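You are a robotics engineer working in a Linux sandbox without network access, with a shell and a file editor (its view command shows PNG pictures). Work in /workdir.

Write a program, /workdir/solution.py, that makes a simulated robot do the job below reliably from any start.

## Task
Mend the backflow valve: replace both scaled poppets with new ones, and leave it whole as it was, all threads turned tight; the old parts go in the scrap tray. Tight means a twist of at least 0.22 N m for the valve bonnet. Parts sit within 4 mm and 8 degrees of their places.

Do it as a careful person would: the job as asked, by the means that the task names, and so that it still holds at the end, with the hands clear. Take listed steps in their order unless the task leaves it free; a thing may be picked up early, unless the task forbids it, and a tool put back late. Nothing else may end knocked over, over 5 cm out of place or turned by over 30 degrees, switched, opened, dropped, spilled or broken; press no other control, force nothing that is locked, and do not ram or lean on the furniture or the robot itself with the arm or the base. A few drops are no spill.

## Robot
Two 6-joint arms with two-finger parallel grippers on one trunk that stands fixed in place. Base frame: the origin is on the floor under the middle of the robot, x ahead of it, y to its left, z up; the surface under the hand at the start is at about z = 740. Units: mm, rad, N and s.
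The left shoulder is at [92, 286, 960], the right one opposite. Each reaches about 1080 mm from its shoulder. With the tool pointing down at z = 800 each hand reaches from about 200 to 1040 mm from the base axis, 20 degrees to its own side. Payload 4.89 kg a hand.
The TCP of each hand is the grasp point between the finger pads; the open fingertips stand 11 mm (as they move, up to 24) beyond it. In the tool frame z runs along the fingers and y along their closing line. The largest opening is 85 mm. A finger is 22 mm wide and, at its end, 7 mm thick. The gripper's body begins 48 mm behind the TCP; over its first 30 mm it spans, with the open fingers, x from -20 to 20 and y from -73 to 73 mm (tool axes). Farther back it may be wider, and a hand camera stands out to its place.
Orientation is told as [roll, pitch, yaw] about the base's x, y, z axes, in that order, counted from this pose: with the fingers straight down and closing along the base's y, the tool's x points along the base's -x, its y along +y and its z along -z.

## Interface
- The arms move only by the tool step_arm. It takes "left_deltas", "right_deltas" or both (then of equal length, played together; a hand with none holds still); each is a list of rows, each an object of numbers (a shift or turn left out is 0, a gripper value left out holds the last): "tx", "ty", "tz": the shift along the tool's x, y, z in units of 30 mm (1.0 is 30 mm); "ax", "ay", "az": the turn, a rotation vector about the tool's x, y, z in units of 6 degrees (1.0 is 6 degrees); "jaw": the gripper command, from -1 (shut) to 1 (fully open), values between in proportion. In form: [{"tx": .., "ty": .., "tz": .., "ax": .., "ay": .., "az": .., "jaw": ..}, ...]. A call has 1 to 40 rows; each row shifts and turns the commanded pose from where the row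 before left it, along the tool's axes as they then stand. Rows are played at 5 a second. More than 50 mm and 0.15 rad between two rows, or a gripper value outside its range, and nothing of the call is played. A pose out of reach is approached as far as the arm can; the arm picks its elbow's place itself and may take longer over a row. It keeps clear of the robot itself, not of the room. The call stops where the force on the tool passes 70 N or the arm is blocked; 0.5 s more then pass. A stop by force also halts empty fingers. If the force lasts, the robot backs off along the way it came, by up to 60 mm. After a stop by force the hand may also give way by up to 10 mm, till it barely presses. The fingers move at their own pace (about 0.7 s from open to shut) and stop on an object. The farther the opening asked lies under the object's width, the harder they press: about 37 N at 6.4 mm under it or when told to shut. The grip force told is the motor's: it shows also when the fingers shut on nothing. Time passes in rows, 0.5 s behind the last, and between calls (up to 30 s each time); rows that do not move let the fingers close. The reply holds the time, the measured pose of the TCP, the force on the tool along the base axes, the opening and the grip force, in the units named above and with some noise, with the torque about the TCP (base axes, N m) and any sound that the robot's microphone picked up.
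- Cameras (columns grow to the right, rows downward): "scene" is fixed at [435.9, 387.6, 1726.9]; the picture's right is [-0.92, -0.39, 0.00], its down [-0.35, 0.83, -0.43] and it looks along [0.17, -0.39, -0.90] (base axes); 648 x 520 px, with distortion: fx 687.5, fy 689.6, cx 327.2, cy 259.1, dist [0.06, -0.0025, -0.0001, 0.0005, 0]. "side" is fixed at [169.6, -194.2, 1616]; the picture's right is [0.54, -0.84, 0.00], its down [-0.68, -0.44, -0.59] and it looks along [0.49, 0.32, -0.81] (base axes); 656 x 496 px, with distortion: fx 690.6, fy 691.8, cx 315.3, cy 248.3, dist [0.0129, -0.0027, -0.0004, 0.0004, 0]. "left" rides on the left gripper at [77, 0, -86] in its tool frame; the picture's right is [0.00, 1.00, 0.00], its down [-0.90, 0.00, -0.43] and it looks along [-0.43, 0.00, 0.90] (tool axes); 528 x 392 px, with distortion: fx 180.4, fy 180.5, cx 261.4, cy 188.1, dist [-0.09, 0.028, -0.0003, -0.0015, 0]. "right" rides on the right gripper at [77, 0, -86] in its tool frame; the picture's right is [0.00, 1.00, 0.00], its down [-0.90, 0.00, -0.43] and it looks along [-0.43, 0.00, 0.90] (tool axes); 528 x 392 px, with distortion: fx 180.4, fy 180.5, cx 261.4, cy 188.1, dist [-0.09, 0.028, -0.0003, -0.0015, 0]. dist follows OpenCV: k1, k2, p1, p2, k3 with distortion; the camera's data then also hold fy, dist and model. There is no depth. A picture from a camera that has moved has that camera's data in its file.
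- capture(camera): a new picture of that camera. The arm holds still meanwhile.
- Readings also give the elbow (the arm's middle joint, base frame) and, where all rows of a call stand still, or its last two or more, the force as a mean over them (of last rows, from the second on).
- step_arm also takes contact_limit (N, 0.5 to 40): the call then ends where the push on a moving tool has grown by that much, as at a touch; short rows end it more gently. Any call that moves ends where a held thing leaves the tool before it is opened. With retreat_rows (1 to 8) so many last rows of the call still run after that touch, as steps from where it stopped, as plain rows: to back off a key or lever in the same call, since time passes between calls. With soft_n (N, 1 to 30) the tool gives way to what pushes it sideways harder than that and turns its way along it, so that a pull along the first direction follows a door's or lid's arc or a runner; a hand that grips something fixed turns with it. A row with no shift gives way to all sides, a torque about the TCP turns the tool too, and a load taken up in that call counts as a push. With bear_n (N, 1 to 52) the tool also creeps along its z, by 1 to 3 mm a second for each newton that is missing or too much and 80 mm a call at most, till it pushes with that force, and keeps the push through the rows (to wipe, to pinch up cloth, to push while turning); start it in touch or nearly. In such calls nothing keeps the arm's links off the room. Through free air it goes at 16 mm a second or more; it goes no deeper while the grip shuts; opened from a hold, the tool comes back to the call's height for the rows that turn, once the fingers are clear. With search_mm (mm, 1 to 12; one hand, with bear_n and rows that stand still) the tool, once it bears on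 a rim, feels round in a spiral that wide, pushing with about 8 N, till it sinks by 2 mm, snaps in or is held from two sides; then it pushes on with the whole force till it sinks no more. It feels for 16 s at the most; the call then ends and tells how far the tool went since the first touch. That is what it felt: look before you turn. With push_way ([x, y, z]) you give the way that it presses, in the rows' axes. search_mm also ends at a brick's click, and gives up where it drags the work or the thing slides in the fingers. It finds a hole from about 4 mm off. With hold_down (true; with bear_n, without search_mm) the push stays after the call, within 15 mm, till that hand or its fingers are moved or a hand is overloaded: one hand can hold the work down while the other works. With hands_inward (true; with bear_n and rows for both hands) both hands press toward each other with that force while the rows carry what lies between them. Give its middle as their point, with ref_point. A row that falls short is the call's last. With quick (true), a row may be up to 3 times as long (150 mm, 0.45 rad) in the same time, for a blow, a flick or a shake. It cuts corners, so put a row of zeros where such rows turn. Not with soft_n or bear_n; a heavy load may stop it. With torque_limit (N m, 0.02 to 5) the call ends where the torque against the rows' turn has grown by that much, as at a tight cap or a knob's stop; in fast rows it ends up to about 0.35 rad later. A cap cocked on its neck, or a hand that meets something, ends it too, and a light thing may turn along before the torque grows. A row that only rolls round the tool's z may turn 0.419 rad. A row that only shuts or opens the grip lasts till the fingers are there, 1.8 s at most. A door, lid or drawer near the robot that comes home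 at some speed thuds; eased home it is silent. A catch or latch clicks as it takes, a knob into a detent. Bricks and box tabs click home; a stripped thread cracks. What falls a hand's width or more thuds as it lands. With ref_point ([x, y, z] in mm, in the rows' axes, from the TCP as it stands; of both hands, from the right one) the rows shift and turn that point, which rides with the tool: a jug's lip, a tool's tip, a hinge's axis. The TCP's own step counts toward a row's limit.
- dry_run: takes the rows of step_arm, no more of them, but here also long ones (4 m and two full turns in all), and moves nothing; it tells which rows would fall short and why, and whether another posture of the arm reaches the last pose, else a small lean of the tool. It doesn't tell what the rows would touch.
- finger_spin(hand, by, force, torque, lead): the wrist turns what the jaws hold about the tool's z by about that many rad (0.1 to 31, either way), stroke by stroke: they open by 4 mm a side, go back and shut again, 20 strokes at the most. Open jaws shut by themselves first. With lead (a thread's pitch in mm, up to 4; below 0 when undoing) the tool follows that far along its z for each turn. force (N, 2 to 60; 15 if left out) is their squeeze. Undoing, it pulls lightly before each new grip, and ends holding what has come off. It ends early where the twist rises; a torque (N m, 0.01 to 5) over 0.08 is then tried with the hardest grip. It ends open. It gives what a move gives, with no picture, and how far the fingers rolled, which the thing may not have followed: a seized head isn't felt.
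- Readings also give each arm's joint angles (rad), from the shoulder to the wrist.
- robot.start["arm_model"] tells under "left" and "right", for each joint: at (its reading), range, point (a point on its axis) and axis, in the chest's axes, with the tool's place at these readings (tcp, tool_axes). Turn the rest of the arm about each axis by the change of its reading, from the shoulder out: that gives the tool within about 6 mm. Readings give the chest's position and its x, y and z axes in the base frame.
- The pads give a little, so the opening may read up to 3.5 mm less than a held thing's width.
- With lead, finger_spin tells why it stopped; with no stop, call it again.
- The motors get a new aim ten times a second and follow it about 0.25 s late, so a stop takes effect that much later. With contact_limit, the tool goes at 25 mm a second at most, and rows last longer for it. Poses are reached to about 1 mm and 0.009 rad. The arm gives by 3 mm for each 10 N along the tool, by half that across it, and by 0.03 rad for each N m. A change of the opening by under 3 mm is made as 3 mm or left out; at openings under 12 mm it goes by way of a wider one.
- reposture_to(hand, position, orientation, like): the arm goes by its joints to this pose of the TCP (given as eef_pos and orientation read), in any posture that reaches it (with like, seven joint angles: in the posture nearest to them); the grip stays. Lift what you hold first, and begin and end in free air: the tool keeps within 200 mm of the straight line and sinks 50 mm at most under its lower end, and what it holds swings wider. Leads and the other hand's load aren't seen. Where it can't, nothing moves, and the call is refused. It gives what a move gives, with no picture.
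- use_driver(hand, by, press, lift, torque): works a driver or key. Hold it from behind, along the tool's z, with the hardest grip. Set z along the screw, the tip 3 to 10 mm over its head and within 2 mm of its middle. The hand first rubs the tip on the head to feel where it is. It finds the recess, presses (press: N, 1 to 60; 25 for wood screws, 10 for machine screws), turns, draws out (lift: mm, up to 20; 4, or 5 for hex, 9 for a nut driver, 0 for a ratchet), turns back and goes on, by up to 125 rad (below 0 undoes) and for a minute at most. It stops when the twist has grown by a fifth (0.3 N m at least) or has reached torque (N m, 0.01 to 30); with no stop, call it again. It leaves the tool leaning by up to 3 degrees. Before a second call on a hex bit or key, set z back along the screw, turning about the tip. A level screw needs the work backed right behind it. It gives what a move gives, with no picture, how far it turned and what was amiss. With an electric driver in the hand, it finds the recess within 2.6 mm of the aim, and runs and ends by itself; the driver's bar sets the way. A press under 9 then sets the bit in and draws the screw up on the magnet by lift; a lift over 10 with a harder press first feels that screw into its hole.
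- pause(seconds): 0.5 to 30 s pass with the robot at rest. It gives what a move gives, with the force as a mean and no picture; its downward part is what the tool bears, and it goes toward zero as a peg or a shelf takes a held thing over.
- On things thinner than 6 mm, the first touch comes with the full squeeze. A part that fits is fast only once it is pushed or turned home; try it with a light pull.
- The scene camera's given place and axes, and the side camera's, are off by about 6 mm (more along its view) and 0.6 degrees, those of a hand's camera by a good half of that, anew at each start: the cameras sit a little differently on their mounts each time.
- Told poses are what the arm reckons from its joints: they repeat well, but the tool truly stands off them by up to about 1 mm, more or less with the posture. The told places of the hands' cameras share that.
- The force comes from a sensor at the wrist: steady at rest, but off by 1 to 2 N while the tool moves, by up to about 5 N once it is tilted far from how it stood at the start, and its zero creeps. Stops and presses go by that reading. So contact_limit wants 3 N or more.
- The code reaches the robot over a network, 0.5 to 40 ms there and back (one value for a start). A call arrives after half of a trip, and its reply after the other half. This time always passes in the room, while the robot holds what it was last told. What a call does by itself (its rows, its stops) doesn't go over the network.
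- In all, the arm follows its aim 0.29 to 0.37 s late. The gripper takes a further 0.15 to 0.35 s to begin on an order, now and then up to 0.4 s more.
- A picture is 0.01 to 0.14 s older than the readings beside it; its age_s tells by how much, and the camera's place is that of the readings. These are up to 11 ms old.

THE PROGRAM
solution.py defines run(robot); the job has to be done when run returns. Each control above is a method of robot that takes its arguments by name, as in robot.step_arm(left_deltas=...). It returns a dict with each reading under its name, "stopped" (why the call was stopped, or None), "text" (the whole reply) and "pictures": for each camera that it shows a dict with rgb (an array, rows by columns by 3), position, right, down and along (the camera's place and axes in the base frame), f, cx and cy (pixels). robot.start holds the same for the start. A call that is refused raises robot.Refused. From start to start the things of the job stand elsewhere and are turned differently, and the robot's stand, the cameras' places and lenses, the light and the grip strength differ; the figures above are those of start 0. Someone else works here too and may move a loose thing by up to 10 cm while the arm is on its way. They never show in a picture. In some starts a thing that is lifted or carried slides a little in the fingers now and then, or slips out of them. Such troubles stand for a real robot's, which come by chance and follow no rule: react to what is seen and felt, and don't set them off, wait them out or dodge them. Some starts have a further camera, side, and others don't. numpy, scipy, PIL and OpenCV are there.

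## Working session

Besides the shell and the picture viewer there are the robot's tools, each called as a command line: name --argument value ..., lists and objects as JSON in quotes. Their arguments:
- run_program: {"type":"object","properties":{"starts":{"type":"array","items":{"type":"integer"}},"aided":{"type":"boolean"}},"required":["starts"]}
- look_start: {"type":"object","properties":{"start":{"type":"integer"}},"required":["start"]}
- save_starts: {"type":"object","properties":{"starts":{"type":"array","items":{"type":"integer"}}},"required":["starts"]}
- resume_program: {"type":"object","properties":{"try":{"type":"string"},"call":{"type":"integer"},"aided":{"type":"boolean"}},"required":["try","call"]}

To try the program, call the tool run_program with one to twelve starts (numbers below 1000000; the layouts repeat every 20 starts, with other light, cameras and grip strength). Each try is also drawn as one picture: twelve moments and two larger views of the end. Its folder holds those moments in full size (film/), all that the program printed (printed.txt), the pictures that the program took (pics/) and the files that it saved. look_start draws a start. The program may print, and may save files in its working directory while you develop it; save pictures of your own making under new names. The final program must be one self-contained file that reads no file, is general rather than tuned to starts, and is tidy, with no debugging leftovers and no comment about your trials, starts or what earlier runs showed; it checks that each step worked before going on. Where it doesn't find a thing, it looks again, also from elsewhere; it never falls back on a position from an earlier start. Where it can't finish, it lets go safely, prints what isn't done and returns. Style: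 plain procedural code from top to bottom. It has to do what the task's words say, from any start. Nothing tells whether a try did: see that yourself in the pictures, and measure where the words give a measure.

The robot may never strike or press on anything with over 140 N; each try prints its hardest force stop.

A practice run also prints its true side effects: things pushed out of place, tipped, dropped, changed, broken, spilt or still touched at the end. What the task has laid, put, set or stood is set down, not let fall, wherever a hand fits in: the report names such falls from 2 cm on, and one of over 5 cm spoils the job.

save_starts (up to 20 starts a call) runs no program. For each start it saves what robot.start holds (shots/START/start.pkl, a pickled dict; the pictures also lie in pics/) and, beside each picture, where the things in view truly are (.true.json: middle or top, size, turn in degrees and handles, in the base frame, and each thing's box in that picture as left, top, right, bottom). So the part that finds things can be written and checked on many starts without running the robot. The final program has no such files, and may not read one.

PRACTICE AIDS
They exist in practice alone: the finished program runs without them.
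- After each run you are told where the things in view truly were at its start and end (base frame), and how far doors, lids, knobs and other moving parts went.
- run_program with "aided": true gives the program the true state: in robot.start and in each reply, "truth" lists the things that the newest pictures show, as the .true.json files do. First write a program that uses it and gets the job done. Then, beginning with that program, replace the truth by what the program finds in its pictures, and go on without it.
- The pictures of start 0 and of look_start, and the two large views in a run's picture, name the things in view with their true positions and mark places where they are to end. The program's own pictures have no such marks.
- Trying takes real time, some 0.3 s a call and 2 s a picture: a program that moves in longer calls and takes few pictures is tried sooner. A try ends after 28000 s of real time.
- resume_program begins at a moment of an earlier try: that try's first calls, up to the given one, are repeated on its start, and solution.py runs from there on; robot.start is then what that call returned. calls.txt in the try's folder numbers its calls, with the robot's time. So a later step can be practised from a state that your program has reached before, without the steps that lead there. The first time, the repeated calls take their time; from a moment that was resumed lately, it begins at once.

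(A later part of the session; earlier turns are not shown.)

run_program --starts '[20,40]' --aided true

```text
start 20: the program ran to its end; ended at 69 s after 72 calls; force stops 0; side effects: none; picture: runs/006_start20/film.png
truly, at the start (base frame, mm): poppet middle [733.0, -85.0, 774.0], turned 117.0 degrees; poppet middle [635.0, -213.0, 774.0], turned 69.0 degrees; valve bonnet middle [595.0, 114.0, 831.0], turned -90.0 degrees; valve bonnet middle [595.0, 36.0, 831.0], turned -90.0 degrees; scrap top [635.0, 375.0, 744.0], turned -90.0 degrees; scrap tray middle [635.0, 375.0, 752.0], turned -90.0 degrees
truly, at the end (base frame, mm): poppet middle [733.0, -85.0, 774.0], turned 117.0 degrees; poppet middle [635.0, -213.0, 774.0], turned 69.0 degrees; valve bonnet middle [595.0, 114.0, 831.0], turned -90.0 degrees; valve bonnet middle [595.0, 36.0, 831.0], turned -90.0 degrees; scrap top [635.0, 375.0, 744.0], turned -90.0 degrees; leaflet middle [903.0, -35.0, 873.0], turned -99.0 degrees; scrap tray middle [635.0, 375.0, 752.0], turned -90.0 degrees
.13] w 38.9 g 38.9 | 
tw -0.02 50.8 p [595.0, 36.1, 852.4] o [0.002, 0.002, -0.012] F [-0.6, -1.0, 0.2] T [0.03, -0.01, 1.68] w 39.3 g 39.0 | 
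tw -0.02 51.6 p [595.0, 36.1, 852.4] o [0.0, 0.0, -0.017] F [-0.4, -1.7, 0.4] T [0.1, -0.02, 2.17] w 39.3 g 39.6 | 
tw -0.02 52.4 p [595.8, 35.6, 852.5] o [0.002, 0.0, -0.059] F [2.5, -1.1, -0.1] T [0.01, 0.03, 1.56] w 39.9 g 42.4 | 
tw -0.02 53.2 p [595.9, 35.6, 852.5] o [0.0, -0.002, -0.07] F [3.6, -1.2, 0.3] T [-0.05, 0.07, 1.86] w 40.3 g 43.0 | 
tw -0.02 54.3 p [596.5, 35.9, 852.5] o [0.0, -0.001, -0.092] F [2.4, -1.4, 0.4] T [-0.01, -0.13, 1.66] w 40.7 g 43.0 | 
tw -0.02 55.1 p [596.4, 35.9, 852.5] o [0.0, -0.005, -0.117] F [5.4, -2.3, 0.2] T [0.02, -0.08, 1.51] w 41.2 g 42.6 | 
tw -0.02 56.0 p [596.2, 35.9, 852.4] o [0.0, -0.003, -0.14] F [2.5, -1.1, 0.1] T [-0.04, -0.04, 1.55] w 41.6 g 43.2 | 
tw -0.02 56.8 p [596.1, 35.9, 852.4] o [0.0, -0.002, -0.16] F [2.6, -1.3, 0.1] T [0.02, -0.03, 1.45] w 42.0 g 42.8 | 
tw -0.02 57.6 p [595.6, 35.9, 852.2] o [-0.002, -0.004, -0.185] F [2.4, -0.8, 0.0] T [-0.01, -0.05, 1.32] w 42.4 g 43.2 | 
tw -0.02 58.5 p [595.5, 35.8, 852.2] o [0.0, 0.003, -0.203] F [0.1, -0.7, 0.1] T [0.07, -0.1, 1.46] w 42.8 g 43.4 | 
tw -0.02 59.3 p [595.4, 35.9, 852.1] o [0.0, 0.004, -0.223] F [-0.6, -0.7, 0.1] T [0.03, -0.05, 1.41] w 42.8 g 43.0 | 
tw -0.02 61.0 p [595.3, 35.9, 852.1] o [0.0, 0.003, -0.248] F [-1.0, -0.8, -0.2] T [0.03, -0.05, 1.27] w 43.3 g 43.5 | 
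tw -0.02 61.8 p [595.2, 35.9, 852.1] o [-0.002, 0.005, -0.264] F [-0.6, -0.6, -2.9] T [-0.03, 0.0, 1.35] w 43.7 g 42.7 | 
tw -0.02 62.7 p [595.1, 36.1, 852.2] o [-0.002, 0.005, -0.283] F [-0.8, -0.4, -2.8] T [-0.01, 0.01, 1.3] w 43.7 g 43.1 | 
tw -0.02 63.5 p [595.2, 36.0, 852.2] o [0.0, 0.005, -0.312] F [-0.5, -0.9, -0.5] T [0.09, -0.07, 1.17] w 44.1 g 42.8 | 
tw -0.02 64.3 p [595.1, 36.1, 852.2] o [0.0, 0.005, -0.328] F [-0.5, -0.8, -0.3] T [0.03, 0.03, 1.23] w 44.1 g 42.9 | 
tw -0.02 65.2 p [595.1, 36.1, 852.2] o [-0.002, 0.007, -0.346] F [-0.8, -0.7, 0.0] T [0.04, 0.02, 1.19] w 44.3 g 42.5 | 
tw -0.02 66.0 p [594.8, 36.2, 852.2] o [-0.002, 0.0, -0.37] F [-1.2, -0.3, 0.2] T [0.03, -0.03, 1.24] w 44.3 g 43.5 | 
   {5 bonn 595,114,831 -90/0; bonn 595,36,831 -90/0
grip 60 68.1 p [595.1, 35.9, 852.7] o [-0.002, 0.0, -0.405] F [0.0, -0.2, 0.1] T [0.02, 0.0, 0.0] w 60.1 g 0.0 | 
mv 69.1 p [594.6, 36.0, 920.3] o [-0.002, 0.0, -0.405] F [0.0, -0.1, 0.0] T [0.02, 0.0, 0.0] w 60.1 g 0.0 | 
   {6 bonn 595,114,831 -90/0; bonn 595,36,831 -90/0

start 40: the program ran to its end; ended at 77 s after 80 calls; force stops 0; side effects: none; picture: runs/006_start40/film.png
truly, at the start (base frame, mm): poppet middle [733.0, -85.0, 774.0], turned 117.0 degrees; poppet middle [635.0, -213.0, 774.0], turned 69.0 degrees; valve bonnet middle [595.0, 114.0, 831.0], turned -90.0 degrees; valve bonnet middle [595.0, 36.0, 831.0], turned -90.0 degrees; scrap top [635.0, 375.0, 744.0], turned -90.0 degrees; scrap tray middle [635.0, 375.0, 752.0], turned -90.0 degrees; leaflet middle [903.0, -35.0, 873.0], turned -99.0 degrees
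truly, at the end (base frame, mm): poppet middle [733.0, -85.0, 774.0], turned 117.0 degrees; poppet middle [635.0, -213.0, 774.0], turned 69.0 degrees; valve bonnet middle [595.0, 114.0, 831.0], turned -90.0 degrees; valve bonnet middle [595.0, 36.0, 831.0], turned -90.0 degrees; scrap top [635.0, 375.0, 744.0], turned -90.0 degrees; leaflet middle [903.0, -35.0, 873.0], turned -99.0 degrees; scrap tray middle [635.0, 375.0, 752.0], turned -90.0 degrees
 -0.06, 1.12] w 38.7 g 39.5 | 
tw -0.02 58.3 p [595.2, 36.0, 853.0] o [0.0, 0.0, -0.009] F [-0.3, -0.8, 0.5] T [0.0, -0.01, 1.67] w 39.2 g 39.6 | 
tw -0.02 59.1 p [595.5, 36.1, 852.9] o [0.0, 0.0, -0.033] F [0.5, -0.4, -0.9] T [-0.02, -0.03, 1.43] w 39.7 g 39.8 | 
tw -0.02 60.0 p [595.9, 36.0, 852.9] o [0.0, 0.0, -0.058] F [1.5, -0.9, -0.3] T [0.02, 0.02, 1.47] w 40.0 g 40.0 | 
tw -0.02 60.9 p [596.2, 36.0, 852.9] o [-0.002, -0.004, -0.075] F [4.5, 0.0, -0.6] T [-0.14, -0.07, 1.6] w 40.3 g 39.7 | 
tw -0.02 61.7 p [596.4, 35.9, 852.7] o [-0.002, -0.005, -0.091] F [5.1, -0.8, -0.5] T [-0.05, -0.08, 1.51] w 40.8 g 40.3 | 
tw -0.02 62.6 p [596.0, 36.1, 852.9] o [0.002, -0.002, -0.124] F [2.9, -0.4, -0.4] T [-0.1, -0.04, 1.25] w 41.3 g 40.0 | 
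tw -0.02 63.5 p [595.8, 36.1, 852.8] o [0.0, -0.005, -0.138] F [2.3, -2.4, -0.5] T [-0.05, -0.07, 1.37] w 41.6 g 39.8 | 
tw -0.02 64.3 p [595.9, 36.1, 852.8] o [0.002, 0.0, -0.161] F [0.1, -0.6, -0.7] T [-0.03, -0.08, 1.34] w 41.9 g 39.3 | 
tw -0.02 65.2 p [595.5, 36.2, 852.8] o [0.0, -0.004, -0.189] F [1.4, -2.2, -0.5] T [-0.13, -0.03, 1.24] w 42.4 g 40.2 | 
tw -0.02 66.0 p [595.4, 36.0, 852.4] o [0.0, -0.003, -0.204] F [-0.4, -0.7, -0.2] T [0.0, 0.01, 1.27] w 42.9 g 40.0 | 
tw -0.02 66.9 p [595.3, 36.0, 852.4] o [0.0, -0.002, -0.222] F [-0.5, -0.3, -0.5] T [-0.03, 0.02, 1.26] w 42.9 g 39.5 | 
tw -0.02 67.8 p [595.6, 35.9, 852.3] o [0.0, -0.002, -0.251] F [1.0, -1.0, -0.5] T [0.04, 0.0, 1.1] w 43.2 g 39.4 | 
tw -0.02 69.5 p [595.5, 35.9, 852.3] o [0.0, -0.002, -0.27] F [-0.7, 0.3, -0.7] T [-0.11, 0.03, 1.12] w 43.5 g 39.6 | 
tw -0.02 70.4 p [595.4, 36.0, 852.4] o [-0.002, -0.002, -0.288] F [0.0, 0.1, -3.3] T [-0.11, 0.11, 1.17] w 43.5 g 39.7 | 
tw -0.02 71.3 p [595.6, 35.9, 852.4] o [0.0, 0.0, -0.31] F [0.6, 0.7, -1.9] T [-0.18, 0.09, 1.04] w 44.0 g 39.8 | 
tw -0.02 72.1 p [595.6, 35.9, 852.4] o [0.0, 0.0, -0.33] F [0.2, -0.1, -1.2] T [-0.06, 0.08, 1.1] w 44.0 g 40.0 | 
tw -0.02 73.0 p [595.6, 35.9, 852.4] o [0.0, 0.0, -0.351] F [0.2, 0.4, -0.9] T [-0.12, 0.09, 1.08] w 44.5 g 39.8 | 
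tw -0.02 73.8 p [595.8, 35.8, 852.4] o [0.0, 0.0, -0.379] F [0.8, 0.0, -0.8] T [-0.08, 0.03, 0.98] w 44.5 g 39.2 | 
   {5 bonn 595,114,831 -90/0; bonn 595,36,831 -90/0
grip 60 76.0 p [595.2, 36.1, 852.9] o [0.0, 0.0, -0.405] F [0.3, 0.8, -1.4] T [-0.11, 0.04, 0.01] w 60.0 g 0.0 | 
mv 77.1 p [595.1, 36.2, 919.5] o [0.0, -0.002, -0.405] F [0.2, 0.6, -1.0] T [-0.08, 0.03, 0.0] w 60.0 g 0.1 | 
   {6 bonn 595,114,831 -90/0; bonn 595,36,831 -90/0
```

```bash
cd /workdir; ls runs; python3 - <<'E'
import re,glob
for f in sorted(glob.glob('runs/00[67]*/printed.txt')):
    print(f)
    for l in open(f):
        m=re.match(r'(tw \S+) (\S+) p .* o \[.*, (\S+)\] F .* T \[.*, (\S+)\] w (\S+) g (\S+) \|(.*)',l)
        if m: print('  ',m[1],'y',m[3],'T',m[4],'w',m[5],m[7].strip()[:60],end=' ;' if not m[7].strip() else '\n')
        else: print('\n'+l.rstrip()[:150],end='')
E
ls -la --time-style=full-iso runs/00[67]*/solution.py runs/00[67]*/printed.txt
```

```text
002_start0
003_start0
004_start0
005_start0
006_start20
006_start40
runs/006_start20/printed.txt

mv 2.3 p [450.0, -400.1, 1099.6] o [0.005, -0.002, 0.0] F [-0.3, -0.1, 0.3] T [0.0, -0.02, 0.0] w 85.3 g 0.0 |
mv 5.1 p [594.2, 35.6, 894.2] o [0.002, 0.0, -0.002] F [0.1, 0.2, -0.1] T [-0.02, 0.03, 0.01] w 56.5 g 0.1 |
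 settle 5.9 p [595.5, 36.7, 895.4] o [0.0, 0.0, -0.002] F [0.3, -0.2, 0.1] T [0.04, 0.03, 0.01] w 56.5 g 0.2 |
 settle 6.7 p [595.2, 35.8, 895.5] o [0.0, 0.0, -0.002] F [0.1, -0.1, 0.0] T [0.02, 0.02, 0.0] w 56.5 g 0.1 |
mv 7.6 p [595.2, 35.8, 852.2] o [0.0, 0.002, -0.002] F [-0.1, 0.0, 0.2] T [0.0, -0.01, 0.01] w 56.5 g 0.2 |
grip 0 9.6 p [595.2, 36.1, 852.3] o [0.002, 0.0, 0.002] F [0.3, -0.1, 0.2] T [0.02, 0.03, -0.02] w 39.3 g 42.6 |   tw 0.01 y 0.002 T -0.24 w 39.3  ;   tw 0.01 y 0.007 T -0.39 w 39.3  ;   tw 0.01 y 0.023 T -0.39 w 39.3  ;   tw 0.01 y 0.028 T -0.4 w 39.3  ;   tw 0.01 y 0.042 T -0.4 w 39.3  ;   tw 0.03 y 0.073 T -0.4 w 39.3  ;   tw 0.03 y 0.098 T -0.39 w 39.3  ;   tw 0.03 y 0.131 T -0.38 w 39.3  ;   tw 0.03 y 0.166 T -0.34 w 39.3  ;   tw 0.08 y 0.243 T -0.26 w 39.3  ;   tw 0.08 y 0.33 T -0.18 w 39.3  ;   tw 0.08 y 0.412 T -0.11 w 39.3  ;   tw 0.08 y 0.492 T -0.05 w 39.3  ;   tw 0.08 y 0.574 T -0.04 w 39.3  ;   tw 0.20 y 0.771 T -0.04 w 39.3  ;   tw 0.20 y 0.971 T -0.03 w 39.3  ;
   {1 bonn 595,114,831 -90/0; bonn 595,36,831 -34/0   tw -0.20 y 0.778 T 0.06 w 38.9  ;   tw -0.20 y 0.574 T 0.07 w 38.9  ;   tw -0.08 y 0.496 T 0.07 w 38.9  ;   tw -0.08 y 0.415 T 0.13 w 38.9  ;   tw -0.08 y 0.338 T 0.21 w 38.9  ;   tw -0.08 y 0.264 T 0.27 w 38.9  ;   tw -0.08 y 0.18 T 0.33 w 38.9  ;   tw -0.03 y 0.155 T 0.36 w 38.9  ;   tw -0.03 y 0.124 T 0.39 w 38.9  ;   tw -0.03 y 0.096 T 0.41 w 38.9  ;   tw -0.03 y 0.068 T 0.4 w 38.9  ;   tw -0.01 y 0.053 T 0.4 w 38.9  ;   tw -0.01 y 0.038 T 0.4 w 38.9  ;   tw -0.01 y 0.023 T 0.4 w 38.9  ;   tw -0.01 y 0.009 T 0.4 w 38.9  ;   tw -0.01 y -0.002 T 0.5 w 38.9  ;   tw -0.01 y -0.005 T 1.04 w 38.9  ;
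   {2 bonn 595,114,831 -90/0; bonn 595,36,831 -90/0
grip 56 38.4 p [595.1, 36.1, 852.3] o [0.002, 0.002, -0.042] F [0.1, 0.2, 0.0] T [-0.02, 0.01, 0.01] w 56.5 g 0.1 |
grip 0 40.2 p [595.0, 36.1, 852.4] o [0.001, 0.002, -0.031] F [-0.5, 0.0, 0.3] T [0.0, 0.0, 0.19] w 39.7 g 42.2 |   tw 1.00 y 0.965 T -0.04 w 38.9  ;   tw -2.00 y 0.257 T -0.25 w 38.9 stopped in row 9 (left hand): the torque grew by the amount 

   {3 bonn 595,114,831 -90/0; bonn 595,36,831 -75/0   tw -0.50 y -0.006 T 0.07 w 38.9 stopped in row 17 (left hand): the torque grew by the amount

   {4 bonn 595,114,831 -90/0; bonn 595,36,831 -90/0   tw -0.02 y -0.006 T 0.55 w 38.9  ;   tw -0.02 y -0.007 T 1.13 w 38.9  ;   tw -0.02 y -0.012 T 1.68 w 39.3  ;   tw -0.02 y -0.017 T 2.17 w 39.3  ;   tw -0.02 y -0.059 T 1.56 w 39.9  ;   tw -0.02 y -0.07 T 1.86 w 40.3  ;   tw -0.02 y -0.092 T 1.66 w 40.7  ;   tw -0.02 y -0.117 T 1.51 w 41.2  ;   tw -0.02 y -0.14 T 1.55 w 41.6  ;   tw -0.02 y -0.16 T 1.45 w 42.0  ;   tw -0.02 y -0.185 T 1.32 w 42.4  ;   tw -0.02 y -0.203 T 1.46 w 42.8  ;   tw -0.02 y -0.223 T 1.41 w 42.8  ;   tw -0.02 y -0.248 T 1.27 w 43.3  ;   tw -0.02 y -0.264 T 1.35 w 43.7  ;   tw -0.02 y -0.283 T 1.3 w 43.7  ;   tw -0.02 y -0.312 T 1.17 w 44.1  ;   tw -0.02 y -0.328 T 1.23 w 44.1  ;   tw -0.02 y -0.346 T 1.19 w 44.3  ;   tw -0.02 y -0.37 T 1.24 w 44.3  ;
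   {5 bonn 595,114,831 -90/0; bonn 595,36,831 -90/0
grip 60 68.1 p [595.1, 35.9, 852.7] o [-0.002, 0.0, -0.405] F [0.0, -0.2, 0.1] T [0.02, 0.0, 0.0] w 60.1 g 0.0 |
mv 69.1 p [594.6, 36.0, 920.3] o [-0.002, 0.0, -0.405] F [0.0, -0.1, 0.0] T [0.02, 0.0, 0.0] w 60.1 g 0.0 |
   {6 bonn 595,114,831 -90/0; bonn 595,36,831 -90/0runs/006_start40/printed.txt

mv 2.1 p [450.0, -400.5, 1099.4] o [0.004, -0.002, 0.0] F [-0.1, 0.8, 0.3] T [-0.11, 0.0, -0.01] w 85.1 g 0.0 |
mv 4.5 p [595.4, 36.4, 894.4] o [0.0, 0.0, 0.0] F [0.1, 0.2, 0.0] T [-0.02, 0.02, 0.0] w 56.3 g 0.1 |
 settle 5.4 p [595.2, 36.5, 895.3] o [0.0, 0.0, 0.0] F [0.1, 0.5, -0.3] T [-0.07, 0.03, -0.01] w 56.3 g 0.1 |
 settle 6.2 p [594.7, 35.5, 895.5] o [0.0, 0.0, 0.0] F [-0.3, 0.8, -0.6] T [-0.11, -0.03, 0.0] w 56.3 g 0.1 |
 settle 7.1 p [594.8, 35.5, 894.4] o [0.0, 0.0, 0.0] F [-0.7, 0.4, 0.0] T [-0.06, -0.09, 0.01] w 56.3 g 0.0 |
 settle 8.0 p [595.4, 36.5, 895.4] o [0.0, 0.0, 0.0] F [0.4, 0.7, -0.1] T [-0.11, 0.06, 0.01] w 56.3 g 0.1 |
 settle 8.8 p [594.8, 35.6, 894.3] o [0.0, 0.0, 0.0] F [-0.1, 0.7, 0.3] T [-0.1, -0.01, 0.0] w 56.3 g 0.1 |
 settle 9.7 p [595.4, 36.7, 895.5] o [0.0, 0.0, 0.0] F [-0.1, 1.0, -0.4] T [-0.14, -0.01, 0.0] w 56.3 g 0.0 |
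mv 10.6 p [595.2, 36.3, 853.0] o [0.0, 0.0, 0.0] F [0.0, 0.6, 0.1] T [-0.09, -0.02, 0.0] w 56.3 g 0.1 |
 settle 11.4 p [595.1, 36.3, 851.5] o [0.0, 0.0, 0.0] F [-0.7, 1.1, 0.2] T [-0.15, -0.11, 0.0] w 56.3 g 0.1 |
 settle 12.3 p [594.6, 35.6, 851.8] o [0.0, 0.0, 0.0] F [-0.3, 0.5, -0.1] T [-0.07, -0.05, 0.01] w 56.3 g 0.0 |
 settle 13.2 p [595.0, 36.4, 851.6] o [0.0, 0.0, 0.0] F [0.1, 0.6, -0.6] T [-0.08, 0.01, 0.01] w 56.3 g 0.1 |
 settle 14.0 p [595.1, 36.2, 852.8] o [0.0, 0.0, 0.0] F [0.1, 0.7, -0.2] T [-0.09, 0.03, 0.01] w 56.3 g 0.0 |
grip 0 16.1 p [595.1, 36.0, 852.8] o [-0.002, 0.0, 0.0] F [0.8, 1.2, 0.4] T [-0.14, 0.09, 0.01] w 38.7 g 39.1 |   tw 0.01 y 0.0 T -0.28 w 38.7  ;   tw 0.01 y 0.005 T -0.39 w 38.7  ;   tw 0.01 y 0.019 T -0.4 w 38.7  ;   tw 0.01 y 0.026 T -0.39 w 38.7  ;   tw 0.01 y 0.04 T -0.41 w 38.7  ;   tw 0.03 y 0.066 T -0.41 w 38.7  ;   tw 0.03 y 0.099 T -0.4 w 38.7  ;   tw 0.03 y 0.127 T -0.38 w 38.7  ;   tw 0.03 y 0.155 T -0.35 w 38.7  ;   tw 0.08 y 0.239 T -0.27 w 38.7  ;   tw 0.08 y 0.325 T -0.21 w 38.7  ;   tw 0.08 y 0.405 T -0.13 w 38.7  ;   tw 0.08 y 0.485 T -0.07 w 38.7  ;   tw 0.08 y 0.567 T -0.04 w 38.7  ;   tw 0.20 y 0.771 T -0.05 w 38.7  ;   tw 0.20 y 0.969 T -0.04 w 38.7  ;
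   {1 bonn 595,114,831 -90/0; bonn 595,36,831 -35/0   tw -0.20 y 0.771 T 0.04 w 38.7  ;   tw -0.20 y 0.576 T 0.05 w 38.7  ;   tw -0.08 y 0.49 T 0.06 w 38.7  ;   tw -0.08 y 0.414 T 0.13 w 38.7  ;   tw -0.08 y 0.335 T 0.2 w 38.7  ;   tw -0.08 y 0.256 T 0.24 w 38.7  ;   tw -0.08 y 0.179 T 0.34 w 38.7  ;   tw -0.03 y 0.154 T 0.34 w 38.7  ;   tw -0.03 y 0.124 T 0.38 w 38.7  ;   tw -0.03 y 0.091 T 0.4 w 38.7  ;   tw -0.03 y 0.061 T 0.4 w 38.7  ;   tw -0.01 y 0.045 T 0.4 w 38.7  ;   tw -0.01 y 0.031 T 0.42 w 38.7  ;   tw -0.01 y 0.017 T 0.4 w 38.7  ;   tw -0.01 y 0.004 T 0.41 w 38.7  ;   tw -0.01 y -0.002 T 0.73 w 38.7  ;   tw -0.01 y -0.004 T 1.08 w 38.7  ;
   {2 bonn 595,114,831 -90/0; bonn 595,36,831 -90/0
grip 56 46.0 p [595.1, 36.0, 852.8] o [-0.002, 0.0, -0.038] F [1.0, 0.4, -0.5] T [-0.06, 0.14, 0.0] w 56.3 g 0.1 |
grip 0 47.5 p [595.2, 36.0, 852.9] o [0.0, 0.0, -0.033] F [0.9, 0.3, -0.5] T [-0.01, 0.1, 0.18] w 39.7 g 39.9 |   tw 1.00 y 0.96 T -0.04 w 38.7  ;   tw -2.00 y 0.279 T -0.23 w 38.7 stopped in row 9 (left hand): the torque grew by the amount 

   {3 bonn 595,114,831 -90/0; bonn 595,36,831 -74/0   tw -0.50 y -0.003 T 0.02 w 38.7 stopped in row 18 (left hand): the torque grew by the amount

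   {4 bonn 595,114,831 -90/0; bonn 595,36,831 -90/0   tw -0.02 y -0.003 T 0.56 w 38.7  ;   tw -0.02 y -0.003 T 1.12 w 38.7  ;   tw -0.02 y -0.009 T 1.67 w 39.2  ;   tw -0.02 y -0.033 T 1.43 w 39.7  ;   tw -0.02 y -0.058 T 1.47 w 40.0  ;   tw -0.02 y -0.075 T 1.6 w 40.3  ;   tw -0.02 y -0.091 T 1.51 w 40.8  ;   tw -0.02 y -0.124 T 1.25 w 41.3  ;   tw -0.02 y -0.138 T 1.37 w 41.6  ;   tw -0.02 y -0.161 T 1.34 w 41.9  ;   tw -0.02 y -0.189 T 1.24 w 42.4  ;   tw -0.02 y -0.204 T 1.27 w 42.9  ;   tw -0.02 y -0.222 T 1.26 w 42.9  ;   tw -0.02 y -0.251 T 1.1 w 43.2  ;   tw -0.02 y -0.27 T 1.12 w 43.5  ;   tw -0.02 y -0.288 T 1.17 w 43.5  ;   tw -0.02 y -0.31 T 1.04 w 44.0  ;   tw -0.02 y -0.33 T 1.1 w 44.0  ;   tw -0.02 y -0.351 T 1.08 w 44.5  ;   tw -0.02 y -0.379 T 0.98 w 44.5  ;
   {5 bonn 595,114,831 -90/0; bonn 595,36,831 -90/0
grip 60 76.0 p [595.2, 36.1, 852.9] o [0.0, 0.0, -0.405] F [0.3, 0.8, -1.4] T [-0.11, 0.04, 0.01] w 60.0 g 0.0 |
mv 77.1 p [595.1, 36.2, 919.5] o [0.0, -0.002, -0.405] F [0.2, 0.6, -1.0] T [-0.08, 0.03, 0.0] w 60.0 g 0.1 |
   {6 bonn 595,114,831 -90/0; bonn 595,36,831 -90/0-rw-r--r-- 1 agent agent 8242 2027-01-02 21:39:31.762615694 +0000 runs/006_start20/printed.txt
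-rw-r--r-- 1 agent agent 4412 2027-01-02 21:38:04.067859513 +0000 runs/006_start20/solution.py
-rw-r--r-- 1 agent agent 9140 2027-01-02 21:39:45.442616194 +0000 runs/006_start40/printed.txt
-rw-r--r-- 1 agent agent 4412 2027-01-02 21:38:09.267896963 +0000 runs/006_start40/solution.py
```

```bash
cd /workdir; grep -il "sound\|crack\|click" runs/*/printed.txt; cat > tmp/aid.py <<'E'
import numpy as np, cv2, pickle
from scipy.spatial.transform import Rotation as Rot

R0 = np.diag([-1.0, 1.0, -1.0])
S = {'aim': {}, 'n': 0}
T = 740.0

def pose(h):
    r = S['r']
    return np.array(r[h + '_eef_pos'], float), Rot.from_euler('xyz', r[h + '_orientation']).as_matrix() @ R0

def down(yaw=0.0, pitch=0.0):
    return (Rot.from_euler('z', yaw) * Rot.from_euler('y', pitch)).as_matrix() @ R0

def show(tag, h, err=None):
    r = S['r']
    t = [l for l in r['text'].split('\n') if not l.startswith(('left_', 'right_', 'chest', 'clock')) and 'joints allow' not in l]
    print(tag, h[0], r['clock'], 'p', r[h + '_eef_pos'], 'o', r[h + '_orientation'], 'F', r[h + '_contact_force'], 'T', r[h + '_torque'][2], 'w', r[h + '_grip_width'], 'g', r[h + '_grasp_force'], '' if err is None else 'e %s' % np.round(err, 1), '|', ' / '.join(t).replace('the commanded pose now lies on', '..').replace('the force on the tool changed by as much as was asked', 'touch')[:250])

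def play(h, rows, goal, tag, **kw):
    p, R = S['aim'][h]
    for i in range(0, len(rows), 40):
        S['r'] = S['robot'].step_arm(**{h + '_deltas': rows[i:i + 40]}, **kw)
        if S['r']['stopped']: break
    q, Q = pose(h)
    p1, R1 = goal
    e = q - p1
    rv = Rot.from_matrix(Q @ R1.T).as_rotvec()
    if S['r']['stopped'] and np.linalg.norm(rv) < 0.02 and 'torque' not in S['r']['stopped']:
        S['aim'][h] = (q, R1)
    elif S['r']['stopped'] or np.linalg.norm(e) > 4 or np.linalg.norm(rv) > 0.03:
        S['aim'][h] = (q, Q)
    elif tag == 'mv':
        S['aim'][h] = (p1 + 0.25 * e, Rot.from_rotvec(0.15 * rv).as_matrix() @ R1)
    else:
        S['aim'][h] = (p1, R1)
    show(tag, h, e)
    return S['r']['stopped']

def move(h, p1, R1=None, step=45.0, jaw=None, tag='mv', **kw):
    p, R = S['aim'][h]
    p1 = np.array(p1, float); R1 = down() if R1 is None else R1
    rv = Rot.from_matrix(R.T @ R1).as_rotvec()
    n = max(1, int(np.ceil(max(np.linalg.norm(p1 - p) / step, np.linalg.norm(rv) / 0.14))))
    s = np.linspace(0, 1, n + 1)
    if np.linalg.norm(p1 - p) / n > 10 and 'contact_limit' not in kw:
        s = np.r_[s[:-1], 1 - 0.3 / n, 1 - 0.05 / n, 1]
    rows = []
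    for a, b in zip(s, s[1:]):
        t = (R @ Rot.from_rotvec(rv * a).as_matrix()).T @ (p1 - p) * (b - a) / 30
        w = rv * (b - a) / np.radians(6)
        rows.append(dict(zip(('tx', 'ty', 'tz', 'ax', 'ay', 'az'), map(float, np.r_[t, w]))))
    if jaw is not None:
        rows[0]['jaw'] = jaw / 42.5 - 1
    return play(h, rows, (p1, R1), tag, **kw)

def twist(h, ang, dz=0.0, per=0.41, **kw):
    n = int(np.ceil(abs(ang) / per))
    p, R = S['aim'][h]
    rows = [dict(az=float(-ang / n / np.radians(6)), tz=float(-dz / n / 30))] * n
    return play(h, rows, (p + [0, 0, dz], Rot.from_euler('z', ang).as_matrix() @ R), 'tw %.2f' % ang, **kw)

def grip(h, w):
    S['r'] = S['robot'].step_arm(**{h + '_deltas': [{'jaw': w / 42.5 - 1}]})
    show('grip %s' % w, h)
    return S['r'][h + '_grip_width']

def snap(c, name):
    r = S['robot'].capture(camera=c)
    S['n'] += 1
    pic = dict(r['pictures'][c]); pic['rgb'] = cv2.imencode('.png', pic['rgb'])[1]
    pickle.dump({'pic': pic, 'state': {k: v for k, v in S['r'].items() if k not in ('pictures',)}, 'truth': r.get('truth'), 'cam': c}, open('s%03d_%s.pkl' % (S['n'], name), 'wb'))
    for t in r['truth']:
        S['seen'].setdefault(t['name'], [])
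    S['truth'] = r['truth']
    return r['truth']

def nearest(name, p):
    c = [t for t in S['truth'] if t['name'] == name]
    return min(c, key=lambda t: np.linalg.norm(np.array(t['centre'])[:len(p)] - p)) if c else None

def yaw_of(h):
    return S['r'][h + '_orientation'][2]

def turn_to(h, yaw):
    a = yaw - yaw_of(h)
    if abs(a) > 0.15: twist(h, a)

def room(h):
    j = S['r'][h + '_joint angles'][6]
    return (-3.0 - j, 3.0 - j) if h == 'left' else (j - 3.0, j + 3.0)

# name: height, TCP above foot, opening
K = {'valve bonnet': (58, 50, 56), 'spring retainer': (12, 25, 45), 'valve spring': (40, 48, 40), 'scaled poppet': (68, 66, 35), 'poppet': (68, 66, 35)}
CARRY = 922

def inhand(h, name, tag):
    snap(h, tag + '_' + name.split()[-1])
    p, R = pose(h)
    t = nearest(name, p)
    if t:
        d = R.T @ (np.array(t['centre']) - p)
        print('   HELD', tag, name, np.round(d, 1), 'tilt', t['tilt'], 'yaw', t['yaw'], 'w', S['r'][h + '_grip_width'])
    if S['r'][h + '_grip_width'] < 5:
        print('   LOST', name, t)
        snap('scene', 'lost')
        t = nearest(name, p); print('   LOST at', t)
        S['r'] = S['robot'].pause(seconds=2); show('pause', h)
        snap('scene', 'lost'); snap(h, 'lost'); print('   LOST at', nearest(name, p))
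        raise RuntimeError('lost')

def pick(h, name, xy, foot):
    H, up, w = K[name]
    xy = np.array(xy, float)
    for i in range(4):
        move(h, [*xy, CARRY], jaw=w)
        snap(h, 'high_' + name.split()[-1])
        t = nearest(name, xy)
        new = np.array(t['centre'][:2])
        if np.linalg.norm(new - xy) > 3: print('   MOVED high', name, xy, t)
        xy = new
        move(h, [*xy, min(CARRY - 10, foot + H + 45)])
        snap(h, 'low_' + name.split()[-1])
        t = nearest(name, xy)
        new = np.array(t['centre'][:2])
        if np.linalg.norm(new - xy) > 3:
            print('   MOVED low', name, xy, t); xy = new; continue
        R = down(0)
        if name == 'valve bonnet':
            R = down(np.radians((t['yaw'] + 90 + 30) % 60 - 30))
        move(h, [*xy, foot + up], R)
        snap(h, 'at_' + name.split()[-1])
        if grip(h, 0) > 5: break
        print('   MISSED', name)
        grip(h, w)
    inhand(h, name, 'grip')
    move(h, [*xy, CARRY], R)
    inhand(h, name, 'lift')

def put(h, name, xy, foot, lead=6):
    H, up, w = K[name]
    move(h, [*xy, CARRY])
    inhand(h, name, 'over')
    move(h, [*xy, foot + up + lead])
    inhand(h, name, 'hover')
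    move(h, [*xy, foot + up - 4], step=4, contact_limit=4, tag='dn')
    d = pose(h)[0][2] - foot - up
    print('   PUT', name, 'dz', round(d, 1))
    if d > 5:
        z = pose(h)[0][2]
        S['r'] = S['robot'].step_arm(**{h + '_deltas': [{}] * 3}, bear_n=6, search_mm=3); show('search', h)
        S['aim'][h] = (pose(h)[0], S['aim'][h][1])
        move(h, [*pose(h)[0][:2], foot + up - 4], step=4, contact_limit=4, tag='dn')
        print('   PUT again', name, 'dz', round(pose(h)[0][2] - foot - up, 1))
    if name == 'valve bonnet' and foot > 800: return
    grip(h, w)
    move(h, [*xy, foot + H + 45])
    snap(h, 'put_' + name.split()[-1])
    print('   STANDS', nearest(name, np.array([*xy, foot + H / 2])))
    move(h, [*xy, CARRY])

def unscrew(h, xy):
    move(h, [*xy, 895], jaw=56); snap(h, 'bonnet_tight')
    lo, hi = room(h)
    k = np.ceil(lo / (np.pi / 3))
    twist(h, k * np.pi / 3)
    move(h, [*xy, 852], down(k * np.pi / 3))
    total = 0
    while True:
        grip(h, 0)
        a = min(room(h)[1], 1250 / 57.3 - total)
        twist(h, a, dz=a / np.pi); total += a
        if total > 1249 / 57.3: break
        grip(h, 56)
        twist(h, np.ceil(room(h)[0] / (np.pi / 3)) * np.pi / 3)
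    p, R = S['aim'][h]
    st = move(h, p + [0, 0, 8], R, step=4, contact_limit=12, tag='pull')
    inhand(h, 'valve bonnet', 'grip')
    move(h, [*xy, CARRY], R)
    twist(h, np.mean(room(h)))
    inhand(h, 'valve bonnet', 'lift')

def screw(h, xy):
    total = 0
    for i in range(9):
        a = room(h)[0]
        st = twist(h, a, dz=a / np.pi, torque_limit=0.25)
        total += a
        if st: break
        grip(h, 56)
        snap(h, 'screwing'); print('   turned', round(total, 2), nearest('valve bonnet', np.array(xy)))
        twist(h, np.floor(room(h)[1] / (np.pi / 3)) * np.pi / 3)
        grip(h, 0)
    if room(h)[0] > -0.8:
        grip(h, 56); twist(h, np.pi / 3); grip(h, 0)
    twist(h, -0.7, per=0.03, torque_limit=0.6)
    twist(h, -0.02)
    grip(h, 56)
    move(h, [*xy, 895], S['aim'][h][1])
    twist(h, np.mean(room(h)))
    move(h, [*xy, 895]); snap(h, 'bonnet_done'); print('   DONE', nearest('valve bonnet', np.array(xy)))
    move(h, [*xy, CARRY])

def calib(h, mid):
    move(h, [*mid, 980]); snap(h, 'cal')
    move(h, [*mid, 895]); snap(h, 'cal')
    for a in (1.57, -3.14, 1.57):
        twist(h, a); snap(h, 'cal')
    move(h, [*mid, CARRY])

def run(robot):
    S['robot'] = robot; S['r'] = robot.start; S['seen'] = {}
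    for h in ('left', 'right'): S['aim'][h] = (pose(h)[0], down())
    tr = robot.start['truth']
    ch = sorted([np.array(t['centre'][:2]) for t in tr if t['name'] == 'valve bonnet'], key=lambda p: p[1])
    new = [np.array(t['centre'][:2]) for t in tr if t['name'] == 'poppet']
    tray = np.array([t['centre'][:2] for t in tr if t['name'] == 'scrap tray'][0])
    mid = np.mean(ch, 0)
    L, Rr = 'left', 'right'
    rest = {L: [450, 450, 1000], Rr: [450, -450, 1000]}
    spots = [np.array([mid[0] - dx, mid[1] + dy]) for dx in (140, 240) for dy in (0, 100, 200, 300)]
    spots = [s for s in spots if min(np.linalg.norm(s - n) for n in new) > 95][:6]
    try:
        move(L, rest[L]); calib(Rr, mid); move(Rr, rest[Rr]); snap('scene', 'scene'); calib(L, mid)
        for i in (0, 1):
            unscrew(L, ch[i]); put(L, 'valve bonnet', spots[i], T)
        for i in (0, 1):
            pick(L, 'spring retainer', ch[i], 832); put(L, 'spring retainer', spots[2 + i], T)
            pick(L, 'valve spring', ch[i], 792); put(L, 'valve spring', spots[4 + i], T)
            pick(L, 'scaled poppet', ch[i], 784)
            move(L, [*tray, CARRY]); snap(L, 'tray'); t = nearest('scrap tray', tray); print('   TRAY', tray, t['centre'], t['yaw']); tray = np.array(t['centre'][:2])
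            put(L, 'scaled poppet', tray + [0, 70 * i - 35], 744)
        move(L, rest[L])
        for i in (0, 1):
            pick(Rr, 'poppet', new[i], T); put(Rr, 'poppet', ch[i], 784, 34)
        move(Rr, rest[Rr])
        for name, k, foot, lead in (('valve spring', 4, 792, 63), ('spring retainer', 2, 832, 25)):
            for i in (0, 1):
                move(L, [*ch[i], 897]); snap(L, 'stem'); st = np.array(nearest('poppet', ch[i])['centre'][:2]); move(L, [*ch[i], CARRY])
                pick(L, name, spots[k + i], T); put(L, name, st, foot, lead)
        for i in (0, 1):
            pick(L, 'valve bonnet', spots[i], T); put(L, 'valve bonnet', ch[i], 808, 50); screw(L, ch[i])
        move(L, rest[L])
    except RuntimeError as e:
        print('gave up', e)
E
cp tmp/aid.py solution.py
```

```text
(no output)
```

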